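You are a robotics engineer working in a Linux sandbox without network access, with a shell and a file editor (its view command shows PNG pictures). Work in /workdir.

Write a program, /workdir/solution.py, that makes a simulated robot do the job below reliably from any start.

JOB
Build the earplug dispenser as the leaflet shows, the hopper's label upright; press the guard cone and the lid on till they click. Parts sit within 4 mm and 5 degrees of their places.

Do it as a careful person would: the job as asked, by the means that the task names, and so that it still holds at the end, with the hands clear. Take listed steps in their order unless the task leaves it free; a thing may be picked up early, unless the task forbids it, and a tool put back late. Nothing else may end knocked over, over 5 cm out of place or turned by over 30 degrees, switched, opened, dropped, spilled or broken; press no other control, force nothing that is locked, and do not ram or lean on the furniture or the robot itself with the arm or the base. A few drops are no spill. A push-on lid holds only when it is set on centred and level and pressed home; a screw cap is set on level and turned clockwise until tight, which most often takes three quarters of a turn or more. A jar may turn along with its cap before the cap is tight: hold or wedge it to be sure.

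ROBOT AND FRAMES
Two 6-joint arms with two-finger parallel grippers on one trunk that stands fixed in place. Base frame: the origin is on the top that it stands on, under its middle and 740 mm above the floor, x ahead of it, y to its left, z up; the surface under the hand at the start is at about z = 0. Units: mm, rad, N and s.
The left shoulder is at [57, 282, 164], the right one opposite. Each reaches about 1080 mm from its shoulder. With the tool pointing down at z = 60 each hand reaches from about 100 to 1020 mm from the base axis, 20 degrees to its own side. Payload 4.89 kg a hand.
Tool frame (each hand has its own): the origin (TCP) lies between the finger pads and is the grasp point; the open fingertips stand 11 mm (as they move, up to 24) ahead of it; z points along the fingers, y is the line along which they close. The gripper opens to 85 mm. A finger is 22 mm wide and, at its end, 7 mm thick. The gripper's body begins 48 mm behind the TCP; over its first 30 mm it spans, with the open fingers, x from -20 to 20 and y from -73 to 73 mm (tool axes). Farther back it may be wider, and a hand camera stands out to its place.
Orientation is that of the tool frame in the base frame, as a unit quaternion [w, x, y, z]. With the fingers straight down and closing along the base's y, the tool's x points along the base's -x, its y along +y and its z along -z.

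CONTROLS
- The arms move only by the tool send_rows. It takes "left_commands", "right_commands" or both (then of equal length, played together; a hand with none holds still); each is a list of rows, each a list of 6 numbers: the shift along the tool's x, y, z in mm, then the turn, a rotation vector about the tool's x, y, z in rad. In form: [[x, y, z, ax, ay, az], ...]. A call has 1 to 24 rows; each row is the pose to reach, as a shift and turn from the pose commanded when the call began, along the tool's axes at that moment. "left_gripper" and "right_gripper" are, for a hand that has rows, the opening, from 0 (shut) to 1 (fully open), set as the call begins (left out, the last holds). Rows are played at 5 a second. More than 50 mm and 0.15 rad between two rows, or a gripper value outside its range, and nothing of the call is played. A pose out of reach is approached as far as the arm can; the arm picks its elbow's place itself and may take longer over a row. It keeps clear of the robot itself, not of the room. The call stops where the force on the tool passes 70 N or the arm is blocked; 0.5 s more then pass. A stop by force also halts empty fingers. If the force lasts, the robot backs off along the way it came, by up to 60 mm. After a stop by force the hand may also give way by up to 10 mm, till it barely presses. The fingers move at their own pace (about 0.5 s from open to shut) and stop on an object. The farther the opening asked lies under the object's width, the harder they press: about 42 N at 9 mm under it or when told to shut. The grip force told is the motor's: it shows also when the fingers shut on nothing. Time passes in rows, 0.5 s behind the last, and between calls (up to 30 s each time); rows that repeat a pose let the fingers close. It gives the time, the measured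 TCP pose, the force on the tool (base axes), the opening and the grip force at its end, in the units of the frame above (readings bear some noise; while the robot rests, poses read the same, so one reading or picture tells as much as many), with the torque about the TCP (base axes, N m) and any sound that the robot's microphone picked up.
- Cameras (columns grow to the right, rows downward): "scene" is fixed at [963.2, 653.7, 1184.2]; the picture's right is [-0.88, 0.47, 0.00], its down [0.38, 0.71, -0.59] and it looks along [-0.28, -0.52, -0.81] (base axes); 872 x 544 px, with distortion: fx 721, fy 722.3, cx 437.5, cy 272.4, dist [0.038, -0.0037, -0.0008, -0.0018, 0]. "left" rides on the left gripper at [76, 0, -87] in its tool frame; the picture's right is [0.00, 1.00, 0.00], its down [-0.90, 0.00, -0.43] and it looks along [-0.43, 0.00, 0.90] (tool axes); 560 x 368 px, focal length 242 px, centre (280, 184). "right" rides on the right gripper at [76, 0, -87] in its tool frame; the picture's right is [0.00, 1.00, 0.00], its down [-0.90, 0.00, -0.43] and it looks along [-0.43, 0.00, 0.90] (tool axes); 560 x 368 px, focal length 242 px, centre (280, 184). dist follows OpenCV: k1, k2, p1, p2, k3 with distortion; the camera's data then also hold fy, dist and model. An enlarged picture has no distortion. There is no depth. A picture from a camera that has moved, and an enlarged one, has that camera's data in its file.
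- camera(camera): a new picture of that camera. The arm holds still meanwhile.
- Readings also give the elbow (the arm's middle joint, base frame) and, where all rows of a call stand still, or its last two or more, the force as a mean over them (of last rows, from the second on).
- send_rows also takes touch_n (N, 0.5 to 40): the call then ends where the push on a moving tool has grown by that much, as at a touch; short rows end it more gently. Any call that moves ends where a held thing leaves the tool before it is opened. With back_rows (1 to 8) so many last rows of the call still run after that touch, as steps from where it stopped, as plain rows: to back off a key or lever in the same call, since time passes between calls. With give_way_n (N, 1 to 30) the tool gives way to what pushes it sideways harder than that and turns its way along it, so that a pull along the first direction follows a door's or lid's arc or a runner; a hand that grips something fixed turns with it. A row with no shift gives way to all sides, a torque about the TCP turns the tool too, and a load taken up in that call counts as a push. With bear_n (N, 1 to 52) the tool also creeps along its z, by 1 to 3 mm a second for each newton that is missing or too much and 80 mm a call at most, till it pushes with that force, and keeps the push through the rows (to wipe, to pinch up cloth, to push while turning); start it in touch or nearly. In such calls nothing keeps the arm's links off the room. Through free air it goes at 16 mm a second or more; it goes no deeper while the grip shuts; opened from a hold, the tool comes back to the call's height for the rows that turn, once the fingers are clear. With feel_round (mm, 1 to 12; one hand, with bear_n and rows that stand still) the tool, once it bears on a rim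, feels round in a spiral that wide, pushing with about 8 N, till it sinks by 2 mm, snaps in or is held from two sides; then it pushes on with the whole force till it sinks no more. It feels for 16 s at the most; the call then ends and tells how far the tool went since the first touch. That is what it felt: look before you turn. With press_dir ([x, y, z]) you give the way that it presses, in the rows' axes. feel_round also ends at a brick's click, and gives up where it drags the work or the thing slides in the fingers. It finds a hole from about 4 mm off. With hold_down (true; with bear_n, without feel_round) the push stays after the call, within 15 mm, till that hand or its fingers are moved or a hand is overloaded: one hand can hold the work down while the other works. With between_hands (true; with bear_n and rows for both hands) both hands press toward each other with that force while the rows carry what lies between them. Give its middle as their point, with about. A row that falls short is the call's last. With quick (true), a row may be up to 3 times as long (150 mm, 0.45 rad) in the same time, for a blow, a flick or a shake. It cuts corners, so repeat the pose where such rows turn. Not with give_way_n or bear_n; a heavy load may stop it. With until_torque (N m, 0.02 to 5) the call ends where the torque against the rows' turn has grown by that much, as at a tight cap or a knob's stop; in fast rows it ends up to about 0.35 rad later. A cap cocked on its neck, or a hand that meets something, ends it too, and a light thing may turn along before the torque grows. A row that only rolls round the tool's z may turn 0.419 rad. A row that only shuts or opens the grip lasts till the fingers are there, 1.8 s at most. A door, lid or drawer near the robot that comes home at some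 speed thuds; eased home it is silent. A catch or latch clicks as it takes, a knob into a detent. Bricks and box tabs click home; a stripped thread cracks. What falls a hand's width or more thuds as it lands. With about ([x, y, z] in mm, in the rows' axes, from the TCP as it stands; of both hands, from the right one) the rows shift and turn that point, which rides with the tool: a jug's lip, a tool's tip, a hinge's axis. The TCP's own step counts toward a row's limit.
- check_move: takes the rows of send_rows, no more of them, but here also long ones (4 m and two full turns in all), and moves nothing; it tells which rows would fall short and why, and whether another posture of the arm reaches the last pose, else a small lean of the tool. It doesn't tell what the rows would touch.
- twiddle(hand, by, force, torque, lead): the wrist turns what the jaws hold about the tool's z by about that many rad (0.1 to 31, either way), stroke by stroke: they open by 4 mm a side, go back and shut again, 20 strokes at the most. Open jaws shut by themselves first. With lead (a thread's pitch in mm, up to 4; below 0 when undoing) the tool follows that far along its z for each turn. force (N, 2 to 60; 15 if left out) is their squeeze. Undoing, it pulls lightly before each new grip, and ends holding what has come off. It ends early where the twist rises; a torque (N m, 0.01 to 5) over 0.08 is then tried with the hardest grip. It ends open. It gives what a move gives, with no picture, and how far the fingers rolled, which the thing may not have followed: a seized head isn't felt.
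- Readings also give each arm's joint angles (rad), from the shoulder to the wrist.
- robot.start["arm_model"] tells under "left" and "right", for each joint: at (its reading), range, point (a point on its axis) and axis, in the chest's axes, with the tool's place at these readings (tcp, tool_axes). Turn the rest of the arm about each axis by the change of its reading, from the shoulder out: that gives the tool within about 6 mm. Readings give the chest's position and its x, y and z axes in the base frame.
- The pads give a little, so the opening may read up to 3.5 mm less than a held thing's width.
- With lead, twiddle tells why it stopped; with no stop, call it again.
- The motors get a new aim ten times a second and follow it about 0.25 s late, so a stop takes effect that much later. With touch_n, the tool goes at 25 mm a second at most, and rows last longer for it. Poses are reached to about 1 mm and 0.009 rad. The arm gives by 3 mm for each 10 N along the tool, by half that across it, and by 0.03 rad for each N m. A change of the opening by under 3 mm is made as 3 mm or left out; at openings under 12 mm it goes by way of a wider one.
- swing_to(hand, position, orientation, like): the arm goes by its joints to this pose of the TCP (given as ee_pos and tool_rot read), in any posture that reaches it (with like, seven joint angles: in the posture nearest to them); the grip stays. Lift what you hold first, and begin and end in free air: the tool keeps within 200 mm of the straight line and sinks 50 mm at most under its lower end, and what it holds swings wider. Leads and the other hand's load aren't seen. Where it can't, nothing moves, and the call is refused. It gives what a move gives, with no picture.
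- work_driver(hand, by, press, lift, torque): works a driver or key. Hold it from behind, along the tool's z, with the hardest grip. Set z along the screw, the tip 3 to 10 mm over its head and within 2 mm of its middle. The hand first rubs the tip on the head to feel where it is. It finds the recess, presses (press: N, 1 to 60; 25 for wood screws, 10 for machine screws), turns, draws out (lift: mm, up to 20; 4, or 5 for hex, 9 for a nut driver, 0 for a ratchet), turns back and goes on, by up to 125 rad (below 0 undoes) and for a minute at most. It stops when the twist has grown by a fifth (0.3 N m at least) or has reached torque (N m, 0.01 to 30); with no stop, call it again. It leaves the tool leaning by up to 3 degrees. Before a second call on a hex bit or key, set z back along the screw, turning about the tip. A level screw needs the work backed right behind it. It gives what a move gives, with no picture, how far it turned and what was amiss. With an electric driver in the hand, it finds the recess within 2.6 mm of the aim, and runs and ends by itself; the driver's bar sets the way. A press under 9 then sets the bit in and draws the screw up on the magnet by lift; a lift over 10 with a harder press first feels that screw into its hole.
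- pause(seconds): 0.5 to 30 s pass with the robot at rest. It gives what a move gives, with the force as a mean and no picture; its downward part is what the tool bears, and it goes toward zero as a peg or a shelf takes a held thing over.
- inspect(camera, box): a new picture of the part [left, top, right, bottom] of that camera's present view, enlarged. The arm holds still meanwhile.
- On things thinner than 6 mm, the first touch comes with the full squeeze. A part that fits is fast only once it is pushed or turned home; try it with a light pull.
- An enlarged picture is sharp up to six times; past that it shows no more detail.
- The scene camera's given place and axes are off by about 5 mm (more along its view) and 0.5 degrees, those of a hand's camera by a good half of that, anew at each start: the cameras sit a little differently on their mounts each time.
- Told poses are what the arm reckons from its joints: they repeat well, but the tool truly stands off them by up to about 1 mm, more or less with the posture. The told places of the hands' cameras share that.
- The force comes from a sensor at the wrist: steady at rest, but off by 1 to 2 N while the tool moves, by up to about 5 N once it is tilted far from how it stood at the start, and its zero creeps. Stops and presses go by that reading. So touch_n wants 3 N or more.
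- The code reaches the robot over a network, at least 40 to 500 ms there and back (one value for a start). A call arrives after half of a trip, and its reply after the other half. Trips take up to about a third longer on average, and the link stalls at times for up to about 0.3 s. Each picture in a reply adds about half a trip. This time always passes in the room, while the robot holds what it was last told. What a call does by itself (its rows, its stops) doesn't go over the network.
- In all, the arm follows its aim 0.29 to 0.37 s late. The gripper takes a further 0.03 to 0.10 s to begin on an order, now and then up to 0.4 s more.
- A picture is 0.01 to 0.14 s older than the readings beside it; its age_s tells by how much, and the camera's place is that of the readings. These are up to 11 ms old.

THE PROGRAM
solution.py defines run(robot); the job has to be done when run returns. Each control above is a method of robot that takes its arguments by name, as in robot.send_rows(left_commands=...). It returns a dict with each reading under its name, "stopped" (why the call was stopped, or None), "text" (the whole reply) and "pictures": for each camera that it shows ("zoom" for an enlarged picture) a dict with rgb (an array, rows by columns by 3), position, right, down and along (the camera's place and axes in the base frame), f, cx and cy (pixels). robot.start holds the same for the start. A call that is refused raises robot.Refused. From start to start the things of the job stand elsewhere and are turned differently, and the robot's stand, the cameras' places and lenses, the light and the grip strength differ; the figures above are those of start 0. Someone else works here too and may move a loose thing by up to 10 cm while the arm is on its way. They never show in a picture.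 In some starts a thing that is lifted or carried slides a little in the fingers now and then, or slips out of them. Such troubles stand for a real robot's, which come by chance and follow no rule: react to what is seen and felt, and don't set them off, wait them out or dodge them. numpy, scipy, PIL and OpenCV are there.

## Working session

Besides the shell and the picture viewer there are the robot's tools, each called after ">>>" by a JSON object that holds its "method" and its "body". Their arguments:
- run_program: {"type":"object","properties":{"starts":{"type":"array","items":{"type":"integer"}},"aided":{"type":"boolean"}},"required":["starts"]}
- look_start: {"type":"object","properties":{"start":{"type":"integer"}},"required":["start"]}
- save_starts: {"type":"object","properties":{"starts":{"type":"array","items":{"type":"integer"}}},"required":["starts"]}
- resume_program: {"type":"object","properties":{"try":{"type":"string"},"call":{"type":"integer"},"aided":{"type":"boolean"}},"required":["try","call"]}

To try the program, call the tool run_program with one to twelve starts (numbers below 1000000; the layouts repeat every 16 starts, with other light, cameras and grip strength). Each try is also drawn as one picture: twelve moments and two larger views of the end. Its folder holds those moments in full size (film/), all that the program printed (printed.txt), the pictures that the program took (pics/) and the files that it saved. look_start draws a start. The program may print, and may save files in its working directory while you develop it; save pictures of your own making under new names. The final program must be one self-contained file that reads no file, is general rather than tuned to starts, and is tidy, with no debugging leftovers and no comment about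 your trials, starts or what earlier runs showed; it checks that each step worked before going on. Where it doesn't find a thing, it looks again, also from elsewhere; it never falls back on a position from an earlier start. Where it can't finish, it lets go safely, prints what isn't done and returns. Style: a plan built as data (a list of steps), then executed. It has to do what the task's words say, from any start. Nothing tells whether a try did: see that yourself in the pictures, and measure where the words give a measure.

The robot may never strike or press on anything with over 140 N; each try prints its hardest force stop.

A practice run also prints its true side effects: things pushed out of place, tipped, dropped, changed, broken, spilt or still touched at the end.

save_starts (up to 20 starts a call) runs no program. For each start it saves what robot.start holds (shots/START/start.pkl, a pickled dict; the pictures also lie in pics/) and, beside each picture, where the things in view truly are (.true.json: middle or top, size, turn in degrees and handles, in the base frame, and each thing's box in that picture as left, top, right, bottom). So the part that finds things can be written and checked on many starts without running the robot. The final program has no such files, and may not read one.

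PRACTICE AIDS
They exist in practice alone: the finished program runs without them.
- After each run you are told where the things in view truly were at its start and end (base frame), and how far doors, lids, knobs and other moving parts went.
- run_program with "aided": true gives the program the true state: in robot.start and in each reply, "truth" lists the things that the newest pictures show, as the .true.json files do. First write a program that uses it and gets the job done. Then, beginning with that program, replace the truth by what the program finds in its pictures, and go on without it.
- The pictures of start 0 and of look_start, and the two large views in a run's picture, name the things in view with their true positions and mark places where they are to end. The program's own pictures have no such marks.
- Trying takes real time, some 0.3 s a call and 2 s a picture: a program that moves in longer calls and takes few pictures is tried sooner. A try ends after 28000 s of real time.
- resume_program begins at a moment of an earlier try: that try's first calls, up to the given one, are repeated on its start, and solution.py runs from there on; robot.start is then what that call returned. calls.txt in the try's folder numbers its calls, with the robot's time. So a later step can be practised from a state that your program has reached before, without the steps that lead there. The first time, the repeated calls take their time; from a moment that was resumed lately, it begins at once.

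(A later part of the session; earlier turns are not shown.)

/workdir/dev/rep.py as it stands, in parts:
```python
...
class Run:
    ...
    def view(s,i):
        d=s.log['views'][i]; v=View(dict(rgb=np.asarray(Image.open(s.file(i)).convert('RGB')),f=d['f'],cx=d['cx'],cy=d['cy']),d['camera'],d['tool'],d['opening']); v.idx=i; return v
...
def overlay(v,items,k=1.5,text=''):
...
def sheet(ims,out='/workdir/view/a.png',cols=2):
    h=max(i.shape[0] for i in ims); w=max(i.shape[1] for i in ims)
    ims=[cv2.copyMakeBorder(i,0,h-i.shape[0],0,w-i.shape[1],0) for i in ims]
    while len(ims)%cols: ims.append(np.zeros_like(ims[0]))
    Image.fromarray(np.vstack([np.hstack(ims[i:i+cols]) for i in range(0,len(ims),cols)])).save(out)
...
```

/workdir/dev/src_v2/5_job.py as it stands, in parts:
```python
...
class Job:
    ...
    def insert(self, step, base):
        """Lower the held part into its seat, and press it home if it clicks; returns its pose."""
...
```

>>> {"method": "run_program", "body": {"starts": [46,47,48,49,50,51], "aided": true}}

```text
start 46: the program ran to its end; ended at 256 s after 100 calls; force stops 0; side effects: none; picture: runs/021_start46/film.png
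truly, at the start (base frame, mm): dispenser foot middle [513.0, -45.0, 18.0], turned -147.0 degrees; dispenser leg middle [651.0, -380.0, 49.0], turned 90.0 degrees; dispenser leg middle [652.0, -320.0, 49.0], turned 90.0 degrees; dispenser leg middle [652.0, -260.0, 49.0], turned 90.0 degrees; catch dish middle [567.0, -243.0, 16.0], turned 90.0 degrees; wheel housing middle [496.0, -344.0, 32.0], turned 90.0 degrees; metering wheel middle [593.0, 181.0, 18.0], turned 89.0 degrees; clear hopper middle [477.0, 310.0, 52.0], turned -92.0 degrees; guard cone middle [595.0, 291.0, 18.0], turned 89.0 degrees; hopper lid middle [473.0, 183.0, 21.0], turned 89.0 degrees; leg tray middle [567.0, -305.0, 12.0], turned 90.0 degrees; hopper tray middle [524.0, 238.0, 6.0], turned 89.0 degrees; leaflet middle [237.0, -30.0, 133.0], turned 97.0 degrees
truly, at the end (base frame, mm): dispenser foot middle [513.0, -45.0, 18.0], turned -147.0 degrees; dispenser leg middle [543.0, -91.0, 59.0], turned 82.0 degrees; dispenser leg middle [629.0, 12.0, 6.0], turned 44.0 degrees; dispenser leg middle [457.0, -48.0, 59.0], turned 102.0 degrees; catch dish middle [513.0, -45.0, 26.0], turned 82.0 degrees; wheel housing middle [496.0, -344.0, 32.0], turned 90.0 degrees; metering wheel middle [593.0, 181.0, 18.0], turned 89.0 degrees; clear hopper middle [477.0, 310.0, 52.0], turned -92.0 degrees; guard cone middle [595.0, 291.0, 18.0], turned 89.0 degrees; hopper lid middle [473.0, 183.0, 21.0], turned 89.0 degrees; hopper tray middle [524.0, 238.0, 6.0], turned 89.0 degrees; leg tray middle [567.0, -305.0, 12.0], turned 90.0 degrees; leaflet middle [237.0, -30.0, 133.0], turned 97.0 degrees
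Not put in: leg, leg, leg, wheel housing, metering wheel, guard cone, hopper, lid.

start 47: the program ran to its end; ended at 232 s after 99 calls; force stops 0; side effects: none; picture: runs/021_start47/film.png
truly, at the start (base frame, mm): dispenser foot middle [630.0, -6.0, 18.0], turned -61.0 degrees; dispenser leg middle [614.0, -331.0, 49.0], turned 105.0 degrees; dispenser leg middle [598.0, -273.0, 49.0], turned 105.0 degrees; dispenser leg middle [583.0, -215.0, 49.0], turned 105.0 degrees; catch dish middle [496.0, -220.0, 16.0], turned 105.0 degrees; wheel housing middle [455.0, -337.0, 32.0], turned 105.0 degrees; metering wheel middle [615.0, 256.0, 18.0], turned 104.0 degrees; clear hopper middle [469.0, 341.0, 52.0], turned 140.0 degrees; guard cone middle [561.0, 390.0, 18.0], turned 99.0 degrees; hopper lid middle [499.0, 225.0, 21.0], turned 104.0 degrees; leg tray middle [512.0, -280.0, 12.0], turned 105.0 degrees; hopper tray middle [533.0, 292.0, 6.0], turned 104.0 degrees; leaflet middle [204.0, -33.0, 133.0], turned 84.0 degrees
truly, at the end (base frame, mm): dispenser foot middle [630.0, -6.0, 18.0], turned -61.0 degrees; dispenser leg middle [628.0, -62.0, 59.0], turned 137.0 degrees; dispenser leg middle [582.0, 23.0, 59.0], turned 131.0 degrees; dispenser leg middle [679.0, 21.0, 59.0], turned 102.0 degrees; catch dish middle [630.0, -6.0, 26.0], turned 113.0 degrees; wheel housing middle [455.0, -337.0, 32.0], turned 105.0 degrees; metering wheel middle [615.0, 256.0, 18.0], turned 104.0 degrees; clear hopper middle [469.0, 341.0, 52.0], turned 140.0 degrees; guard cone middle [561.0, 390.0, 18.0], turned 99.0 degrees; hopper lid middle [499.0, 225.0, 21.0], turned 104.0 degrees; leg tray middle [512.0, -280.0, 12.0], turned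 105.0 degrees; hopper tray middle [533.0, 292.0, 6.0], turned 104.0 degrees; leaflet middle [208.0, -32.0, 133.0], turned 85.0 degrees
Not put in: leg, leg, leg, wheel housing, metering wheel, guard cone, hopper, lid.

start 48: the program ran to its end; ended at 228 s after 98 calls; force stops 0; side effects: none; picture: runs/021_start48/film.png
truly, at the start (base frame, mm): dispenser foot middle [502.0, -23.0, 18.0], turned -25.0 degrees; dispenser leg middle [567.0, -385.0, 49.0], turned 95.0 degrees; dispenser leg middle [562.0, -325.0, 49.0], turned 95.0 degrees; dispenser leg middle [556.0, -266.0, 49.0], turned 95.0 degrees; catch dish middle [470.0, -257.0, 16.0], turned 95.0 degrees; wheel housing middle [409.0, -365.0, 32.0], turned 95.0 degrees; metering wheel middle [545.0, 206.0, 18.0], turned 87.0 degrees; clear hopper middle [441.0, 334.0, 52.0], turned -44.0 degrees; guard cone middle [551.0, 315.0, 18.0], turned 87.0 degrees; hopper lid middle [426.0, 211.0, 21.0], turned 87.0 degrees; hopper tray middle [478.0, 264.0, 6.0], turned 87.0 degrees; leg tray middle [476.0, -318.0, 12.0], turned 95.0 degrees; leaflet middle [189.0, -82.0, 133.0], turned 87.0 degrees
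truly, at the end (base frame, mm): dispenser foot middle [502.0, -23.0, 18.0], turned -25.0 degrees; dispenser leg middle [454.0, -14.0, 72.0], turned 140.0 degrees; dispenser leg middle [534.0, -70.0, 59.0], turned 38.0 degrees; dispenser leg middle [540.0, -103.0, 45.0], turned 108.0 degrees; catch dish middle [503.0, -23.0, 26.0], turned 90.0 degrees; wheel housing middle [409.0, -365.0, 32.0], turned 95.0 degrees; metering wheel middle [545.0, 206.0, 18.0], turned 87.0 degrees; clear hopper middle [441.0, 334.0, 52.0], turned -44.0 degrees; guard cone middle [551.0, 315.0, 18.0], turned 87.0 degrees; hopper lid middle [426.0, 211.0, 21.0], turned 87.0 degrees; leg tray middle [476.0, -318.0, 12.0], turned 95.0 degrees; hopper tray middle [478.0, 264.0, 6.0], turned 87.0 degrees; leaflet middle [207.0, -90.0, 133.0], turned 92.0 degrees
Not put in: leg, leg, leg, wheel housing, metering wheel, guard cone, hopper, lid.

start 49: the program ran to its end; ended at 238 s after 102 calls; force stops 0; side effects: none; picture: runs/021_start49/film.png
truly, at the start (base frame, mm): dispenser foot middle [628.0, -88.0, 18.0], turned 41.0 degrees; dispenser leg middle [597.0, -468.0, 49.0], turned 79.0 degrees; dispenser leg middle [608.0, -409.0, 49.0], turned 79.0 degrees; dispenser leg middle [619.0, -350.0, 49.0], turned 79.0 degrees; catch dish middle [539.0, -317.0, 16.0], turned 79.0 degrees; wheel housing middle [451.0, -404.0, 32.0], turned 79.0 degrees; metering wheel middle [621.0, 146.0, 18.0], turned 90.0 degrees; clear hopper middle [487.0, 254.0, 52.0], turned 90.0 degrees; guard cone middle [586.0, 256.0, 18.0], turned 63.0 degrees; hopper lid middle [501.0, 146.0, 21.0], turned 90.0 degrees; hopper tray middle [552.0, 202.0, 6.0], turned 90.0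 degrees; leg tray middle [527.0, -378.0, 12.0], turned 79.0 degrees; leaflet middle [216.0, -62.0, 133.0], turned 80.0 degrees
truly, at the end (base frame, mm): dispenser foot middle [628.0, -88.0, 18.0], turned 41.0 degrees; dispenser leg middle [630.0, -286.0, 16.0], turned -159.0 degrees; dispenser leg middle [609.0, -208.0, 45.0], turned 29.0 degrees; dispenser leg middle [592.0, -45.0, 59.0], turned 35.0 degrees; catch dish middle [628.0, -88.0, 26.0], turned 90.0 degrees; wheel housing middle [451.0, -404.0, 32.0], turned 79.0 degrees; metering wheel middle [621.0, 146.0, 18.0], turned 90.0 degrees; clear hopper middle [487.0, 254.0, 52.0], turned 90.0 degrees; guard cone middle [586.0, 256.0, 18.0], turned 63.0 degrees; hopper lid middle [501.0, 146.0, 21.0], turned 90.0 degrees; leg tray middle [527.0, -378.0, 12.0], turned 79.0 degrees; hopper tray middle [552.0, 202.0, 6.0], turned 90.0 degrees; leaflet middle [244.0, -75.0, 133.0], turned 88.0 degrees
Not put in: leg, leg, leg, wheel housing, metering wheel, guard cone, hopper, lid.

start 50: the program ran to its end; ended at 259 s after 101 calls; force stops 0; side effects: none; picture: runs/021_start50/film.png
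truly, at the start (base frame, mm): dispenser foot middle [573.0, -3.0, 18.0], turned 70.0 degrees; dispenser leg middle [599.0, -386.0, 49.0], turned 97.0 degrees; dispenser leg middle [592.0, -326.0, 49.0], turned 97.0 degrees; dispenser leg middle [584.0, -267.0, 49.0], turned 97.0 degrees; catch dish middle [497.0, -261.0, 16.0], turned 97.0 degrees; wheel housing middle [441.0, -371.0, 32.0], turned 97.0 degrees; metering wheel middle [585.0, 188.0, 18.0], turned 80.0 degrees; clear hopper middle [499.0, 334.0, 52.0], turned 18.0 degrees; guard cone middle [604.0, 296.0, 18.0], turned 80.0 degrees; hopper lid middle [467.0, 208.0, 21.0], turned 80.0 degrees; hopper tray middle [526.0, 255.0, 6.0], turned 80.0 degrees; leg tray middle [505.0, -323.0, 12.0], turned 97.0 degrees; leaflet middle [222.0, -94.0, 133.0], turned 90.0 degrees
truly, at the end (base frame, mm): dispenser foot middle [573.0, -3.0, 18.0], turned 70.0 degrees; dispenser leg middle [615.0, -4.0, 59.0], turned 126.0 degrees; dispenser leg middle [587.0, -326.0, 49.0], turned 115.0 degrees; dispenser leg middle [591.0, -133.0, 6.0], turned 60.0 degrees; catch dish middle [573.0, -4.0, 26.0], turned 55.0 degrees; wheel housing middle [441.0, -371.0, 32.0], turned 97.0 degrees; metering wheel middle [585.0, 188.0, 18.0], turned 80.0 degrees; clear hopper middle [499.0, 334.0, 52.0], turned 18.0 degrees; guard cone middle [604.0, 296.0, 18.0], turned 80.0 degrees; hopper lid middle [467.0, 208.0, 21.0], turned 80.0 degrees; leg tray middle [505.0, -323.0, 12.0], turned 97.0 degrees; hopper tray middle [526.0, 255.0, 6.0], turned 80.0 degrees; leaflet middle [222.0, -94.0, 133.0], turned 90.0 degrees
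Not put in: leg, leg, leg, wheel housing, metering wheel, guard cone, hopper, lid.

start 51: the program ran to its end; ended at 320 s after 128 calls; force stops 0; side effects: none; picture: runs/021_start51/film.png
truly, at the start (base frame, mm): dispenser foot middle [534.0, -94.0, 18.0], turned -120.0 degrees; dispenser leg middle [613.0, -438.0, 49.0], turned 93.0 degrees; dispenser leg middle [609.0, -378.0, 49.0], turned 93.0 degrees; dispenser leg middle [606.0, -318.0, 49.0], turned 93.0 degrees; catch dish middle [521.0, -305.0, 16.0], turned 93.0 degrees; wheel housing middle [456.0, -411.0, 32.0], turned 93.0 degrees; metering wheel middle [576.0, 110.0, 18.0], turned 69.0 degrees; clear hopper middle [489.0, 259.0, 52.0], turned 69.0 degrees; guard cone middle [592.0, 209.0, 18.0], turned -106.0 degrees; hopper lid middle [464.0, 153.0, 21.0], turned 69.0 degrees; hopper tray middle [531.0, 187.0, 6.0], turned 69.0 degrees; leg tray middle [524.0, -367.0, 12.0], turned 93.0 degrees; leaflet middle [195.0, -71.0, 133.0], turned 80.0 degrees
truly, at the end (base frame, mm): dispenser foot middle [534.0, -94.0, 18.0], turned -120.0 degrees; dispenser leg middle [485.0, -122.0, 59.0], turned 100.0 degrees; dispenser leg middle [601.0, -345.0, 49.0], turned 117.0 degrees; dispenser leg middle [582.0, -121.0, 59.0], turned -178.0 degrees; catch dish middle [534.0, -94.0, 26.0], turned 23.0 degrees; wheel housing middle [456.0, -411.0, 32.0], turned 93.0 degrees; metering wheel middle [576.0, 110.0, 18.0], turned 69.0 degrees; clear hopper middle [489.0, 259.0, 52.0], turned 69.0 degrees; guard cone middle [592.0, 209.0, 18.0], turned -106.0 degrees; hopper lid middle [464.0, 153.0, 21.0], turned 69.0 degrees; leg tray middle [524.0, -367.0, 12.0],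 turned 93.0 degrees; hopper tray middle [531.0, 187.0, 6.0], turned 69.0 degrees; leaflet middle [230.0, -87.0, 133.0], turned 90.0 degrees
The catch dish: it slipped out of the fingers.
Not put in: leg, leg, leg, wheel housing, metering wheel, guard cone, hopper, lid.
```

```bash
cd /workdir && grep -H -E "forced drop|now leg|left the" runs/021*/trace.txt | sed 's/runs.021_start//; s/.trace.txt: *[0-9]* #[0-9]* *! / /' | cut -c1-150; grep -H "scatter view" runs/021_start{46,48,49,50}/trace.txt | sed 's/runs.021_start//' | cut -c1-160 | awk 'NR%1==0' | cut -d' ' -f1,2- | sed 's/.trace.txt: *[0-9]* #[0-9]* */ /' | tail -20
```

```text
46 forced drop at [539.0, 5.0, 181.0] row 2 of 12
46 now leg [651, -380, 49] t0 y90 | [629, 12, 6] t90 y44 | [652, -260, 49] t0 y90
46 forced drop at [456.0, -48.0, 146.0] row 10 of 12
46 now leg [651, -380, 49] t0 y90 | [629, 12, 6] t90 y44 | [457, -48, 59] t0 y102
46 forced drop at [543.0, -91.0, 288.0] row 4 of 24
46 now leg [543, -91, 59] t0 y82 | [629, 12, 6] t90 y44 | [457, -48, 59] t0 y102
47 forced drop at [582.0, 22.0, 131.0] row 2 of 7
47 now leg [614, -331, 49] t0 y105 | [582, 23, 59] t0 y131 | [583, -215, 49] t0 y105
47 forced drop at [628.0, -63.0, 219.0] row 8 of 24
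47 now leg [628, -62, 59] t0 y137 | [582, 23, 59] t0 y131 | [583, -215, 49] t0 y105
47 forced drop at [679.0, 20.0, 256.0] row 18 of 24
47 now leg [628, -62, 59] t0 y137 | [582, 23, 59] t0 y131 | [679, 21, 59] t0 y102
48 forced drop at [539.0, -103.0, 191.0] row 6 of 11
48 now leg [567, -385, 49] t0 y95 | [562, -325, 49] t0 y95 | [540, -103, 45] t0 y108
48 forced drop at [448.0, -27.0, 223.0] row 20 of 24
48 now leg [454, -15, 72] t22 y140 | [562, -325, 49] t0 y95 | [540, -103, 45] t0 y108
48 forced drop at [534.0, -69.0, 150.0] row 10 of 14
48 now leg [454, -14, 72] t22 y140 | [534, -70, 59] t0 y38 | [540, -103, 45] t0 y108
49 forced drop at [591.0, -46.0, 146.0] row 10 of 12
49 now leg [597, -468, 49] t0 y79 | [608, -409, 49] t0 y79 | [592, -45, 59] t0 y35
49 forced drop at [608.0, -208.0, 272.0] row 7 of 10
49 now leg [597, -468, 49] t0 y79 | [609, -208, 45] t0 y29 | [592, -45, 59] t0 y35
49 forced drop at [624.0, -339.0, 400.0] row 5 of 14
49 now leg [630, -286, 16] t82 y-159 | [609, -208, 45] t0 y29 | [592, -45, 59] t0 y35
50 forced drop at [615.0, -2.0, 189.0] row 12 of 14
50 now leg [615, -4, 59] t0 y126 | [592, -326, 49] t0 y97 | [584, -267, 49] t0 y97
50 forced drop at [549.0, -110.0, 316.0] row 6 of 11
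50 now leg [615, -4, 59] t0 y126 | [592, -326, 49] t0 y97 | [591, -133, 6] t90 y60
50 forced drop at [592.0, -326.0, 242.0] row 5 of 12
50 now leg [615, -4, 59] t0 y126 | [587, -326, 49] t7 y115 | [591, -133, 6] t90 y60
51 send_rows stopped in row 4 (right hand): the held thing left the tool; the commanded pose is now the measured one
51 forced drop at [602.0, -345.0, 191.0] row 2 of 12
51 now leg [613, -438, 49] t0 y93 | [601, -345, 49] t0 y117 | [606, -318, 49] t0 y93
51 forced drop at [485.0, -122.0, 234.0] row 17 of 24
51 now leg [485, -122, 59] t0 y100 | [601, -345, 49] t0 y117 | [606, -318, 49] t0 y93
51 forced drop at [583.0, -122.0, 317.0] row 11 of 11
51 now leg [485, -122, 59] t0 y100 | [601, -345, 49] t0 y117 | [582, -121, 59] t0 y-178
46 scatter view 16 [651, -380, 49] t0 y90 | [629, 12, 6] t90 y44 | [652, -260, 49] t0 y90
46 scatter view 20 [651, -380, 49] t0 y90 | [629, 12, 6] t90 y44 | [457, -48, 59] t0 y102
46 scatter view 24 [543, -91, 59] t0 y82 | [629, 12, 6] t90 y44 | [457, -48, 59] t0 y102
46 scatter view 25 [543, -91, 59] t0 y82 | [629, 12, 6] t90 y44 | [457, -48, 59] t0 y102
46 scatter view 26 [543, -91, 59] t0 y82 | [629, 12, 6] t90 y44 | [457, -48, 59] t0 y102
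48 scatter view 16 [567, -385, 49] t0 y95 | [562, -325, 49] t0 y95 | [540, -103, 45] t0 y108
48 scatter view 20 [454, -15, 72] t22 y140 | [562, -325, 49] t0 y95 | [540, -103, 45] t0 y108
48 scatter view 24 [454, -14, 72] t22 y140 | [534, -70, 59] t0 y38 | [540, -103, 45] t0 y108
48 scatter view 25 [454, -14, 72] t22 y140 | [534, -70, 59] t0 y38 | [540, -103, 45] t0 y108
48 scatter view 26 [454, -14, 72] t22 y140 | [534, -70, 59] t0 y38 | [540, -103, 45] t0 y108
49 scatter view 16 [597, -468, 49] t0 y79 | [608, -409, 49] t0 y79 | [592, -45, 59] t0 y35
49 scatter view 20 [597, -468, 49] t0 y79 | [609, -208, 45] t0 y29 | [592, -45, 59] t0 y35
49 scatter view 24 [630, -286, 16] t82 y-159 | [609, -208, 45] t0 y29 | [592, -45, 59] t0 y35
49 scatter view 25 [630, -286, 16] t82 y-159 | [609, -208, 45] t0 y29 | [592, -45, 59] t0 y35
49 scatter view 26 [630, -286, 16] t82 y-159 | [609, -208, 45] t0 y29 | [592, -45, 59] t0 y35
50 scatter view 16 [615, -4, 59] t0 y126 | [592, -326, 49] t0 y97 | [584, -267, 49] t0 y97
50 scatter view 20 [615, -4, 59] t0 y126 | [592, -326, 49] t0 y97 | [591, -133, 6] t90 y60
50 scatter view 24 [615, -4, 59] t0 y126 | [587, -326, 49] t7 y115 | [591, -133, 6] t90 y60
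50 scatter view 25 [615, -4, 59] t0 y126 | [587, -326, 49] t7 y115 | [591, -133, 6] t90 y60
50 scatter view 26 [615, -4, 59] t0 y126 | [587, -326, 49] t7 y115 | [591, -133, 6] t90 y60
```

```bash
cd /workdir && cat > dev/t7.py <<'E'
import sys,time; sys.path.insert(0,'/workdir/dev')
from rep import *
ims=[]
for n,i in (('21:46',16),('21:49',24),('21:50',20),('21:48',20)):
    v=Run(n).view(i); im=overlay(v,[],1.3,n)
    g=(255*(v.smooth.mean(axis=2)/255)**.6).astype('u1')
    for s in cv2.createLineSegmentDetector().detect(g)[0][:,0]:
        if norm(s[:2]-s[2:])>25: cv2.line(im,tuple((s[:2]*1.3).astype(int).tolist()),tuple((s[2:]*1.3).astype(int).tolist()),(255,0,0),1)
    ims.append(im)
sheet(ims)
E
python3 dev/t7.py
```

```text
(no output)
```

View /workdir/view/a.png

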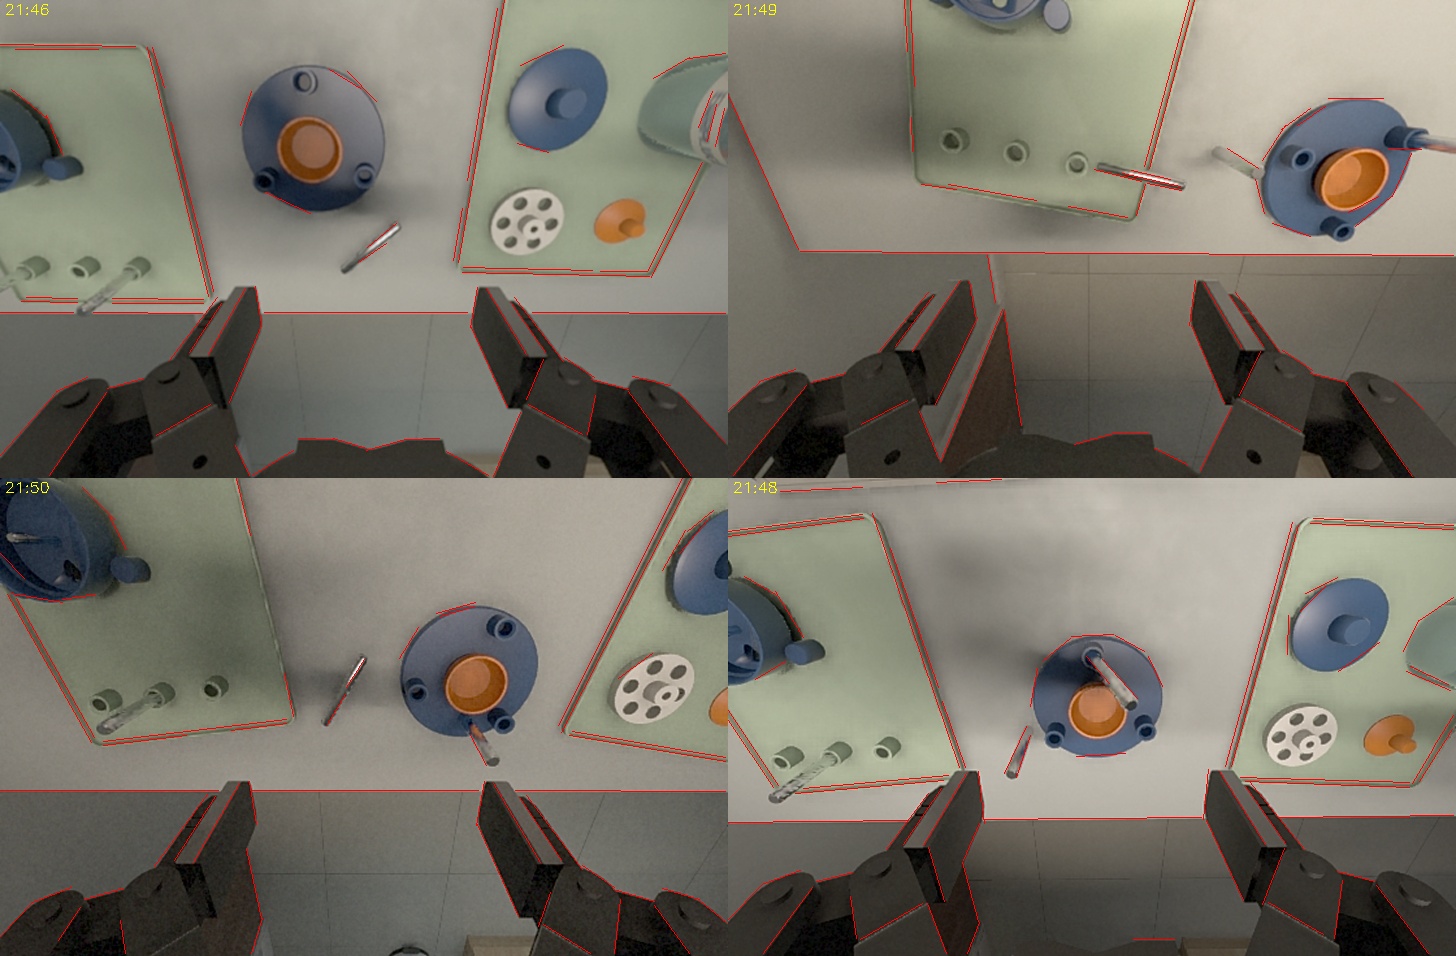

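```bash
cd /workdir && ls && ls dev src && wc -l src/* && cat dev/mk.sh && diff -r src dev/src_v2 && echo same
```

```text
dev
pics
runs
shots
solution.py
src
start0
view
dev:
5_job_v1.txt
base.py
clear.py
clear2.py
drops.sh
geo.py
held.py
hook.py
leaf.py
mk.sh
mo14.pkl
mont.py
rep.py
solution_v2.txt
src_v2
sum.sh
t1.py
t2.py
t3.py
t4.py
t5.py
t6.py
t7.py
v1.py
v2.py

src:
1_head.py
2_shapes.py
3_vision.py
4_arm.py
5_job.py
   83 src/1_head.py
  148 src/2_shapes.py
  267 src/3_vision.py
   95 src/4_arm.py
  485 src/5_job.py
 1078 total
#!/bin/bash
cd /workdir; python3 - "$@" <<'P'
import glob,sys
s='\n\n'.join(open(f).read().rstrip('\n')+'\n' for f in sorted(glob.glob('src/*.py')))
if 'final' not in sys.argv: s+=open('dev/hook.py').read()+'\n_DROP='+(sys.argv[1] if len(sys.argv)>1 else 'None')+'\n'
open('solution.py','w').write(s); compile(s,'s','exec')
P
same
```

```bash
cd /workdir && cat src/1_head.py src/2_shapes.py
```

```text
"""Builds the earplug dispenser of the leaflet with two arms and their hand cameras.

Every part is a body of revolution, so it is found by fitting its circles to the edges in a
picture. The part in the fingers and the place it goes to are measured by the same camera,
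and the last millimetres are done by touch. Lengths are in mm, angles in rad, poses are 4x4.
"""
from dataclasses import dataclass

import cv2
import numpy as np
from numpy.linalg import inv, norm
from scipy.ndimage import gaussian_filter1d
from scipy.optimize import linear_sum_assignment
from scipy.spatial.transform import Rotation


# ------------------------------------------------------------------------------------ poses

def pose(shift=(0, 0, 0), turn=(0, 0, 0)):
    """The pose with this position and this rotation vector."""
    result = np.eye(4)
    result[:3, :3] = Rotation.from_rotvec(turn).as_matrix()
    result[:3, 3] = shift
    return result


def upright(position, yaw=0.0):
    return pose(position, (0, 0, yaw))


def raised(frame, height):
    return pose((0, 0, height)) @ frame


def apply(frame, points):
    return np.asarray(points, float) @ frame[:3, :3].T + frame[:3, 3]


def rotvec(frame):
    return Rotation.from_matrix(frame[:3, :3]).as_rotvec()


def yaw_of(frame):
    return np.arctan2(frame[1, 0] - frame[0, 1], frame[0, 0] + frame[1, 1])


def tilt_of(frame):
    return np.arccos(np.clip(frame[2, 2], -1, 1))


def footing(frame):
    """The upright pose on the table under a pose."""
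    return upright((*frame[:2, 3], 0), yaw_of(frame))


def apart(a, b):
    """The horizontal distance between two poses."""
    return norm(a[:2, 3] - b[:2, 3])


def spaced(radius, count, first=0.0):
    angles = first + 2 * np.pi * np.arange(count) / count
    return [(radius * np.cos(a), radius * np.sin(a)) for a in angles]


def grid(reach, step):
    """Horizontal shifts that cover a square of this half width."""
    line = np.arange(-np.floor(reach / step), np.floor(reach / step) + 1) * step
    return np.array([(x, y, 0.0) for x in line for y in line])


FINGERS_DOWN = pose(turn=(0, np.pi, 0))


def tool_at(position, yaw=0.0):
    """The tool pointing down; at yaw 0 its camera is on the robot's side."""
    return upright(position, yaw) @ FINGERS_DOWN


def tool_yaw(tool):
    return yaw_of(tool @ FINGERS_DOWN)


# ----------------------------------------------------------------------------------- shapes

@dataclass
class Body:
    """A body of revolution: corners (radius, height, whether it shows as an edge) in order."""
    outline: list
    at: tuple = (0.0, 0.0)
    opaque: bool = True
    shiny: bool = False     # its sides mirror what is round them, so they count for less

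    def sections(self):
        return [(*a[:2], *b[:2]) for a, b in zip(self.outline, self.outline[1:])]

    def edges(self, eye, spacing):
        """Points, with their directions, on the rims and on the sides as seen from the eye."""
        points, directions = [np.empty((0, 3))], [np.empty((0, 3))]
        for radius, height, shows in self.outline:
            if shows:
                count = max(12, int(2 * np.pi * radius / spacing))
                around = np.array(spaced(1.0, count))
                points.append(np.c_[radius * around + self.at, np.full(count, height)])
                directions.append(np.c_[-around[:, 1], around[:, 0], np.zeros(count)])
        toward = eye[:2] - self.at
        for r0, z0, r1, z1 in self.sections():
            if r0 == r1 and z1 - z0 > 8 and norm(toward) > 1.2 * r0:
                heights = np.arange(z0 + 1.5, z1 - 1, spacing + 6 * self.shiny)
                for side in (-1, 1):
                    angle = np.arctan2(toward[1], toward[0]) + side * np.arccos(r0 / norm(toward))
                    line = self.at + r0 * np.array([np.cos(angle), np.sin(angle)])
                    points.append(np.c_[np.tile(line, (len(heights), 1)), heights])
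                    directions.append(np.tile([0.0, 0.0, 1.0], (len(heights), 1)))
        return np.vstack(points), np.vstack(directions)

    def hides(self, eye, points):
        """Which of the points this body hides from the eye."""
        hidden = np.zeros(len(points), bool)
        if not self.opaque:
            return hidden
        ray = eye - points
        length = norm(ray, axis=1)
        dx, dy, dz = (ray / length[:, None]).T
        x, y, z = (points - (*self.at, 0)).T
        with np.errstate(all="ignore"):
            for r0, z0, r1, z1 in self.sections():
                if z0 == z1:
                    way = (z0 - z) / dz
                    radius = np.hypot(x + way * dx, y + way * dy)
                    hidden |= (way > 0.4) & (way < length) & ((radius - r0) * (radius - r1) < 0)
                    continue
                slope = (r1 - r0) / (z1 - z0)
                radius, growth = r0 + slope * (z - z0), slope * dz
                a = dx * dx + dy * dy - growth * growth
                b = x * dx + y * dy - radius * growth
                root = np.sqrt(b * b - a * (x * x + y * y - radius * radius))
                for way in ((root - b) / a, (-root - b) / a):
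                    height = z + way * dz
                    hidden |= (way > 0.4) & (way < length) & ((height - z0) * (height - z1) < 0)
        return hidden


@dataclass
class Block:
    """A box along the axes."""
    low: tuple
    high: tuple

    def hides(self, eye, points):
        with np.errstate(all="ignore"):
            ways = (np.array([self.low, self.high])[:, None] - points) / (eye - points)
        enter, leave = ways.min(axis=0).max(axis=1), ways.max(axis=0).min(axis=1)
        return (enter < leave) & (leave > 0) & (enter < 1)

    def points(self):
        lines = [np.linspace(a, b, int((b - a) / 8) + 2) for a, b in zip(self.low, self.high)]
        return np.stack(np.meshgrid(*lines), axis=-1).reshape(-1, 3)


@dataclass(eq=False)
class Shape:
    """A part, with its origin on its axis at its lowest point."""
    name: str
    bodies: list
    fold: int = 0           # looks the same after a turn of 1/fold; 0 for any turn

    def __post_init__(self):
        corners = [(np.hypot(*b.at) + r, z) for b in self.bodies for r, z, _ in b.outline]
        self.radius, self.height = np.max(corners, axis=0)
        self.middle = np.array([0, 0, self.height / 2])
        self.size = np.hypot(self.radius, self.height / 2)

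    def core(self):
        """What does not change as the part turns."""
        return Shape(self.name, [b for b in self.bodies if not any(b.at)])


SOCKETS = spaced(56, 3, np.pi / 2)

FOOT = Shape("foot", [
    Body([(70, 0, 0), (70, 11.8, 1), (68, 14.2, 1), (26, 14.2, 0), (26, 17.3, 1),
          (23.6, 17.3, 1), (22.3, 16.3, 1), (22.3, 14.2, 0), (0, 14.2, 0)]),
    *[Body([(10.5, 14.2, 1), (10.5, 36, 1), (8.15, 36, 1), (6.15, 34, 1), (6.15, 14.2, 0)], at)
      for at in SOCKETS]], 3)
DISH = Shape("catch dish", [
    Body([(0, 0, 0), (21.5, 0, 0), (21.5, 4, 0), (29, 13, 1), (29, 24, 1), (26.9, 24, 1),
          (20, 4, 1), (0, 4, 0)])])
LEG = Shape("leg", [
    Body([(0, 0, 0), (4.5, 0, 0), (5.95, 1.7, 1), (5.95, 88, 0), (4.46, 90, 1), (0, 90, 0)],
         shiny=True)])
RACK = Shape("rack", [Body([(11, 0, 1), (11, 20, 1), (8.3, 20, 1), (8.3, 0, 0)])])
RACKED_LEG = Shape("leg", RACK.bodies + LEG.bodies)
HOUSING = Shape("wheel housing", [
    Body([(0, 13, 0), (46, 13, 1), (46, 43.8, 1), (44, 43.8, 1), (42.6, 42.2, 0), (42.6, 29.8, 1),
          (39, 29.8, 1), (39, 16.3, 1), (4, 16.3, 0), (4, 53, 0), (2.5, 55, 1), (0, 55, 0)]),
    *[Body([(0, 0, 0), (11, 0, 1), (11, 19.5, 1), (9.9, 21.8, 1), (0, 21.8, 0)], at)
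      for at in SOCKETS]], 3)
WHEEL = Shape("metering wheel", [
    Body([(0, 0, 0), (38, 0, 0), (38, 13, 1), (11, 13, 1), (11, 28, 1), (4.4, 28, 1),
          (4.4, 0, 0)]),
    *[Body([(7.9, 13, 1)], at) for at in spaced(26, 6)]], 6)
CONE = Shape("guard cone", [
    Body([(0, 0, 0), (27, 0, 0), (27, 2, 1), (9, 12, 1), (9, 25, 1), (7, 28, 1), (0, 28, 0)])])
HOPPER = Shape("hopper", [
    Body([(42, 0, 1), (42, 95, 1), (39.5, 95, 1), (39.5, 0, 1)], opaque=False),
    Body([(42.3, 65, 1), (42.3, 80, 1)])])
LID = Shape("lid", [
    Body([(0, 0, 0), (39, 0, 0), (39, 7, 0), (44, 7, 1), (44, 11, 1), (13, 13, 1), (13, 30, 1),
          (11, 33, 1), (0, 33, 0)])])

CAMERA = Block((20, -20, -120), (100, 20, -70))


def fingertip(opening):
    """How far the fingertips stand ahead of the TCP; they swing on links of 57 mm."""
    return np.sqrt(57.0 ** 2 - (opening / 2 - 5.5) ** 2) - 32.5


def gripper_blocks(opening):
    """The gripper, a little enlarged, in the tool's frame."""
    inner, tip = opening / 2 + 0.6, fingertip(opening)
    blocks = [Block((-21, -74, -80), (21, 74, -47))]
    for depth, gap, thickness, front, back in ((11.7, 0, 8, tip + 0.8, tip - 39),
                                               (8, 3, 16, tip - 10, tip - 39),
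                                               (15, 3, 36, tip - 34, -48)):
        blocks.append(Block((-depth, inner + gap, back), (depth, inner + thickness, front)))
        blocks.append(Block((-depth, -inner - thickness, back), (depth, -inner - gap, front)))
    return blocks
```

```bash
cd /workdir && cat src/3_vision.py
```

```text
# ----------------------------------------------------------------------------------- vision

@dataclass
class Outline:
    points: np.ndarray      # in the base frame
    pixels: np.ndarray
    normals: np.ndarray     # in the picture
    whole: int              # how many points there would be with nothing in the way


class View:
    """A picture without distortion, with the pose of its camera and the edges that it shows."""

    def __init__(self, picture, camera, tool, opening):
        self.rgb = np.asarray(picture["rgb"], np.float32)
        self.focal = picture["f"]
        self.centre = np.array([picture["cx"], picture["cy"]]) - 0.5
        self.camera, self.tool = camera, tool
        self.size = np.array(self.rgb.shape[1::-1])
        self.gripper = (gripper_blocks(opening), tool)
        self.smooth = cv2.GaussianBlur(self.rgb, (0, 0), 1.0)
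        gx, gy = (cv2.Sobel(self.smooth, -1, *order) / 8 for order in ((1, 0), (0, 1)))
        doubled = np.dstack([(gx * gx - gy * gy).sum(axis=2), 2 * (gx * gy).sum(axis=2)])
        power = norm(doubled, axis=2)
        self.grain = max(0.25, float(np.sqrt(np.percentile(power, 40))))
        angle = np.arctan2(doubled[..., 1], doubled[..., 0]) / 2
        across = np.dstack([np.cos(angle), np.sin(angle)])
        pixels = np.dstack(np.meshgrid(*map(np.arange, self.size))).astype(np.float32)
        crest = power >= np.maximum(*(cv2.remap(power, pixels + way, None, cv2.INTER_LINEAR)
                                      for way in (across, -across)))
        # The edges' crests, as doubled angles with a length that levels off at about 1.
        crests = doubled * (crest / (power + (3 * self.grain) ** 2))[..., None]
        self.edge_field = 2.3 * cv2.GaussianBlur(crests, (0, 0), 0.9)

    def project(self, points):
        local = (points - self.camera[:3, 3]) @ self.camera[:3, :3]
        return local[..., :2] / np.maximum(local[..., 2:], 1e-3) * self.focal + self.centre

    def inside(self, pixels, margin=3):
        return ((pixels > margin) & (pixels < self.size - 1 - margin)).all(axis=-1)

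    def pixel_size(self, point):
        return max(20.0, (point - self.camera[:3, 3]) @ self.camera[:3, 2]) / self.focal

    def outline(self, shape, place, others=(), gap=5.0):
        """The edges that a shape would show here, with other (shape, pose) pairs in the way."""
        eye = self.camera[:3, 3]
        spacing = gap * self.pixel_size(apply(place, shape.middle))
        edges = [body.edges(apply(inv(place), eye), spacing) for body in shape.bodies]
        points = apply(place, np.vstack([e[0] for e in edges]))
        directions = np.vstack([e[1] for e in edges]) @ place[:3, :3].T
        solids = [(shape.bodies, place), *((s.bodies, p) for s, p in others), self.gripper]
        counts = []
        for bodies, frame in solids:
            back = inv(frame)
            for body in bodies:
                free = ~body.hides(apply(back, eye), apply(back, points))
                points, directions = points[free], directions[free]
            counts.append(len(points))
        pixels = self.project(points)
        along = self.project(points + 0.1 * directions) - pixels
        along /= norm(along, axis=1)[:, None] + 1e-12
        return Outline(points, pixels, along[:, ::-1] * (1, -1), counts[0])

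    def agreement(self, outline, shifts):
        """For each shift of an outline, how well the picture's edges run along it (0 to 1)."""
        if len(outline.points) < 8:
            return np.zeros(len(shifts))
        pixels = self.project(outline.points + shifts[:, None]).clip(-9, 9999).astype(np.float32)
        seen = cv2.remap(self.edge_field, pixels, None, cv2.INTER_LINEAR)
        nx, ny = outline.normals.T
        fewest = max(0.6 * len(outline.points), 0.4 * outline.whole)
        return ((seen * np.c_[nx * nx - ny * ny, 2 * nx * ny]).sum(axis=(1, 2))
                / np.maximum(self.inside(pixels).sum(axis=1), fewest))

    def nearest_edges(self, pixels, normals, reach):
        """How far along each normal the picture's edge lies, and how clear it is (0 to 1)."""
        steps = np.arange(-reach - 3, reach + 3.1, 0.5)
        across = pixels[:, None] + steps[:, None] * normals[:, None]
        along = normals[:, None, ::-1] * (1, -1)
        profile = np.mean([cv2.remap(self.rgb, (across + k * along).astype(np.float32), None,
                                     cv2.INTER_LINEAR, borderMode=cv2.BORDER_REPLICATE)
                           for k in range(-2, 3)], axis=0)
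        slope = 2 * norm(gaussian_filter1d(profile, 1.8, axis=1, order=1), axis=2)
        before, here, after = slope[:, :-2], slope[:, 1:-1], slope[:, 2:]
        bend = np.minimum(before - 2 * here + after, -1e-6)
        offsets = steps[1:-1] + 0.25 * (before - after) / bend
        peaks = (here > before) & (here >= after) & (abs(offsets) < reach)
        clarity = np.where(peaks, here ** 2 / (here ** 2 + (3 * self.grain) ** 2), 0)
        best = (clarity * np.exp(-2 * np.where(peaks, offsets / reach, 0) ** 2)).argmax(axis=1)
        rows = np.arange(len(pixels))
        return np.where(peaks, offsets, 0)[rows, best], clarity[rows, best]

    def pulls(self, shape, place, others, reach):
        """Edge points, the way (per mm) that moves each along its normal, offsets and weights."""
        outline = self.outline(shape, place, others)
        shown = self.inside(outline.pixels)
        points, pixels = outline.points[shown], outline.pixels[shown]
        normals = outline.normals[shown]
        if not len(points):
            return points, points, np.empty(0), np.empty(0)
        offsets, clarity = self.nearest_edges(pixels, normals, reach)
        depth = (points - self.camera[:3, 3]) @ self.camera[:3, 2]
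        ways = np.c_[normals * self.focal, -((pixels - self.centre) * normals).sum(axis=1)]
        weights = clarity ** 2 / (1 + (offsets / (0.3 * reach)) ** 2)
        return points, ways / depth[:, None] @ self.camera[:3, :3].T, offsets, weights

    def blot(self, shape, place, others=()):
        """Let a known shape's edges count for no other."""
        width = 1 + int(round(0.8 / self.pixel_size(place[:3, 3])))
        for x, y in self.outline(shape, place, others, gap=1.5).pixels.clip(-99, 9999).round():
            cv2.circle(self.edge_field, (int(x), int(y)), width, 0, -1)

    def score(self, shape, place, others=()):
        return float(self.agreement(self.outline(shape, place, others), np.zeros((1, 3)))[0])


def leverage(points, ways, frame):
    """How the offsets change with a small shift and turn of the frame that carries the points."""
    local, ways = apply(inv(frame), points), ways @ frame[:3, :3]
    return np.c_[ways, np.cross(local, ways)]


def twist(frame):
    return np.r_[frame[:3, 3], rotvec(frame)]


REACHES = (5, 4, 3, 3, 2, 2, 2)
EDGE_NOISE = 1.5            # pixels, with an allowance for neighbours that err alike
STANDING = (20, 20, 0.25, 0.002, 0.002, 0.2)
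LEANING = (20, 20, 3.0, 0.06, 0.06, 0.2)
IN_HAND = (1.0, 1.0, 3.0, 0.02, 0.08, 0.1)


def fit(shape, place, view, freedom, others=(), expected=None, pivot=None):
    """Refine a pose on the edges; freedom is how far it may plausibly be from the expected."""
    pivot = pose(shape.middle) if pivot is None else pivot
    frame = place @ pivot
    home = frame if expected is None else expected @ pivot
    stiffness = np.diag(1 / np.square(freedom))
    for reach in REACHES:
        points, ways, offsets, weights = view.pulls(shape, frame @ inv(pivot), others, reach)
        lever = leverage(points, ways, frame)
        weighted = lever.T * weights / EDGE_NOISE ** 2
        step = np.linalg.solve(weighted @ lever + stiffness,
                               weighted @ offsets + stiffness @ twist(inv(frame) @ home))
        frame = frame @ pose(step[:3], step[3:])
    return frame @ inv(pivot)


def best_shifts(shape, place, view, shifts, others=(), count=1):
    """The shifted poses that agree best with the picture and lie apart, with their scores."""
    scores = view.agreement(view.outline(shape, place, others, gap=7.0), shifts)
    spread = 3 * view.pixel_size(apply(place, shape.middle))
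    found = []
    for _ in range(count):
        best = scores.argmax()
        found.append((scores[best], pose(shifts[best]) @ place))
        scores = np.where(norm(shifts - shifts[best], axis=1) > spread, scores, -1)
    return found


def best_of(found):
    return max(found, key=lambda pair: pair[0])


def best_turn(shape, place, view, others=()):
    """The pose, turned about its axis, that agrees best with the picture."""
    if not shape.fold:
        return place
    period = 2 * np.pi / shape.fold
    turns = [place @ upright((0, 0, 0), yaw) for yaw in np.arange(-period / 2, period / 2, 0.03)]
    return max(turns, key=lambda turned: view.score(shape, turned, others))


def track(shape, expected, view, freedom, others=(), reach=5.0, rises=(0,)):
    """The score and pose of a shape that is within reach of where it is expected."""
    shifts = grid(reach, max(reach / 25, view.pixel_size(apply(expected, shape.middle))))
    fits = [fit(shape, expected, view, freedom, others)]
    count = 2 if len(rises) == 1 else 1
    for level in (raised(expected, rise) for rise in rises):
        for _, start in best_shifts(shape, level, view, shifts, others, count):
            fits.append(fit(shape, start, view, freedom, others, level))
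    score, place = best_of((view.score(shape, place, others), place) for place in fits)
    turned = best_turn(shape, place, view, others)
    if view.score(shape, turned, others) > score:
        place = fit(shape, turned, view, freedom, others)
    return view.score(shape, place, others), place


def track_held(shape, hold, view):
    """The score and pose of a part in the fingers, where it may have slid or swung."""
    tool = view.tool
    slides = np.array([(x, 0, z) for x in np.arange(-7, 7.1, 0.35) for z in np.arange(-6, 26, 0.7)])
    shifts = slides @ tool[:3, :3].T
    peaks = [best_shifts(shape, tool @ pose(turn=(0, swing, 0)) @ hold, view, shifts)[0]
             for swing in np.arange(-0.3, 0.31, 0.025)]
    peaks.sort(key=lambda peak: -peak[0])
    fits = [fit(shape, start, view, IN_HAND, expected=tool @ hold, pivot=inv(hold))
            for start in (tool @ hold, *(place for _, place in peaks[:3]))]
    return best_of((view.score(shape, place) + 0.03 * (place is fits[0]), place) for place in fits)


def best_lean(shape, place, view, others=()):
    """The leaning pose near this one that agrees best with the picture."""
    middle, steepest = apply(place, shape.middle), min(0.62, 20 / shape.height)
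    step, ray = max(1.0, 1.2 * view.pixel_size(middle)), middle - view.camera[:3, 3]
    peaks = []
    for turn in grid(steepest, steepest / 5.1):
        if norm(turn) <= steepest:
            across = grid(3 + norm(turn) * shape.height / 2, step)
            shifts = np.vstack([across + share * ray for share in (-0.03, 0, 0.03)])
            leaning = place @ pose(shape.middle, turn) @ pose(-shape.middle)
            peaks += best_shifts(shape, leaning, view, shifts, others)
    return best_of(peaks)[1]


def candidates(shape, view, starts, reach, others=(), count=4, leaning=False):
    """The likeliest poses within a horizontal reach of some others, with their scores."""
    core, tile, peaks = shape.core(), 20.0, []
    for place in (pose(shift) @ start for start in starts for shift in grid(reach, 2 * tile)):
        middle = apply(place, shape.middle)
        if view.inside(view.project(middle), -20):
            step = max(0.8, 1.1 * view.pixel_size(middle))
            peaks += best_shifts(core, place, view, grid(tile + step / 2, step), others)
    found, tried = [], []
    for _, place in sorted(peaks, key=lambda peak: -peak[0]):
        middle = apply(place, shape.middle)
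        pixel, spread = view.project(middle), (8 if leaning else 20) / view.pixel_size(middle)
        if len(found) < count and all(norm(pixel - other) > spread for other in tried):
            tried.append(pixel)
            place = best_lean(core, place, view, others) if leaning else place
            found.append(track(shape, best_turn(shape, place, view, others), view,
                               LEANING if leaning else STANDING, others))
    return sorted(found, key=lambda peak: -peak[0])


def calibrate(mount, views, foot):
    """The camera's true mount on the tool and the foot's pose, from several views of the foot.

    The unknowns are the foot's pose, the mount's, and a small error in each of the arm's places.
    """
    freedom = np.r_[20, 20, 0.5, 0.002, 0.002, 0.2, [3.0] * 3, [0.006] * 3, [0.3] * 3 * len(views)]
    stiffness = np.diag(1 / freedom ** 2)
    found = np.zeros(len(freedom))
    feet = [seen for _, seen in views]
    for reach in (2, *REACHES[1:]):
        matrix, vector = stiffness.copy(), -stiffness @ found
        for k, (view, _) in enumerate(views):
            slot = slice(12 + 3 * k, 15 + 3 * k)
            before = view.camera
            view.camera = pose(found[slot]) @ view.tool @ mount @ pose(found[6:9], found[9:12])
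            place = foot @ pose(found[:3], found[3:6])
            seen = view.camera @ inv(before) @ feet[k] if feet[k] is not None else place
            points, ways, offsets, weights = view.pulls(FOOT, seen, (), reach)
            offsets = offsets + ((points - apply(place @ inv(seen), points)) * ways).sum(axis=1)
            lever = np.zeros((len(points), len(found)))
            lever[:, :6] = leverage(points, ways, place)
            lever[:, 6:12] = -leverage(points, ways, view.camera)
            lever[:, slot] = -ways
            matrix += lever.T * weights @ lever / EDGE_NOISE ** 2
            vector += lever.T * weights @ offsets / EDGE_NOISE ** 2
        found += np.linalg.solve(matrix, vector)
        feet = [None] * len(views)
    return mount @ pose(found[6:9], found[9:12]), foot @ pose(found[:3], found[3:6])
```

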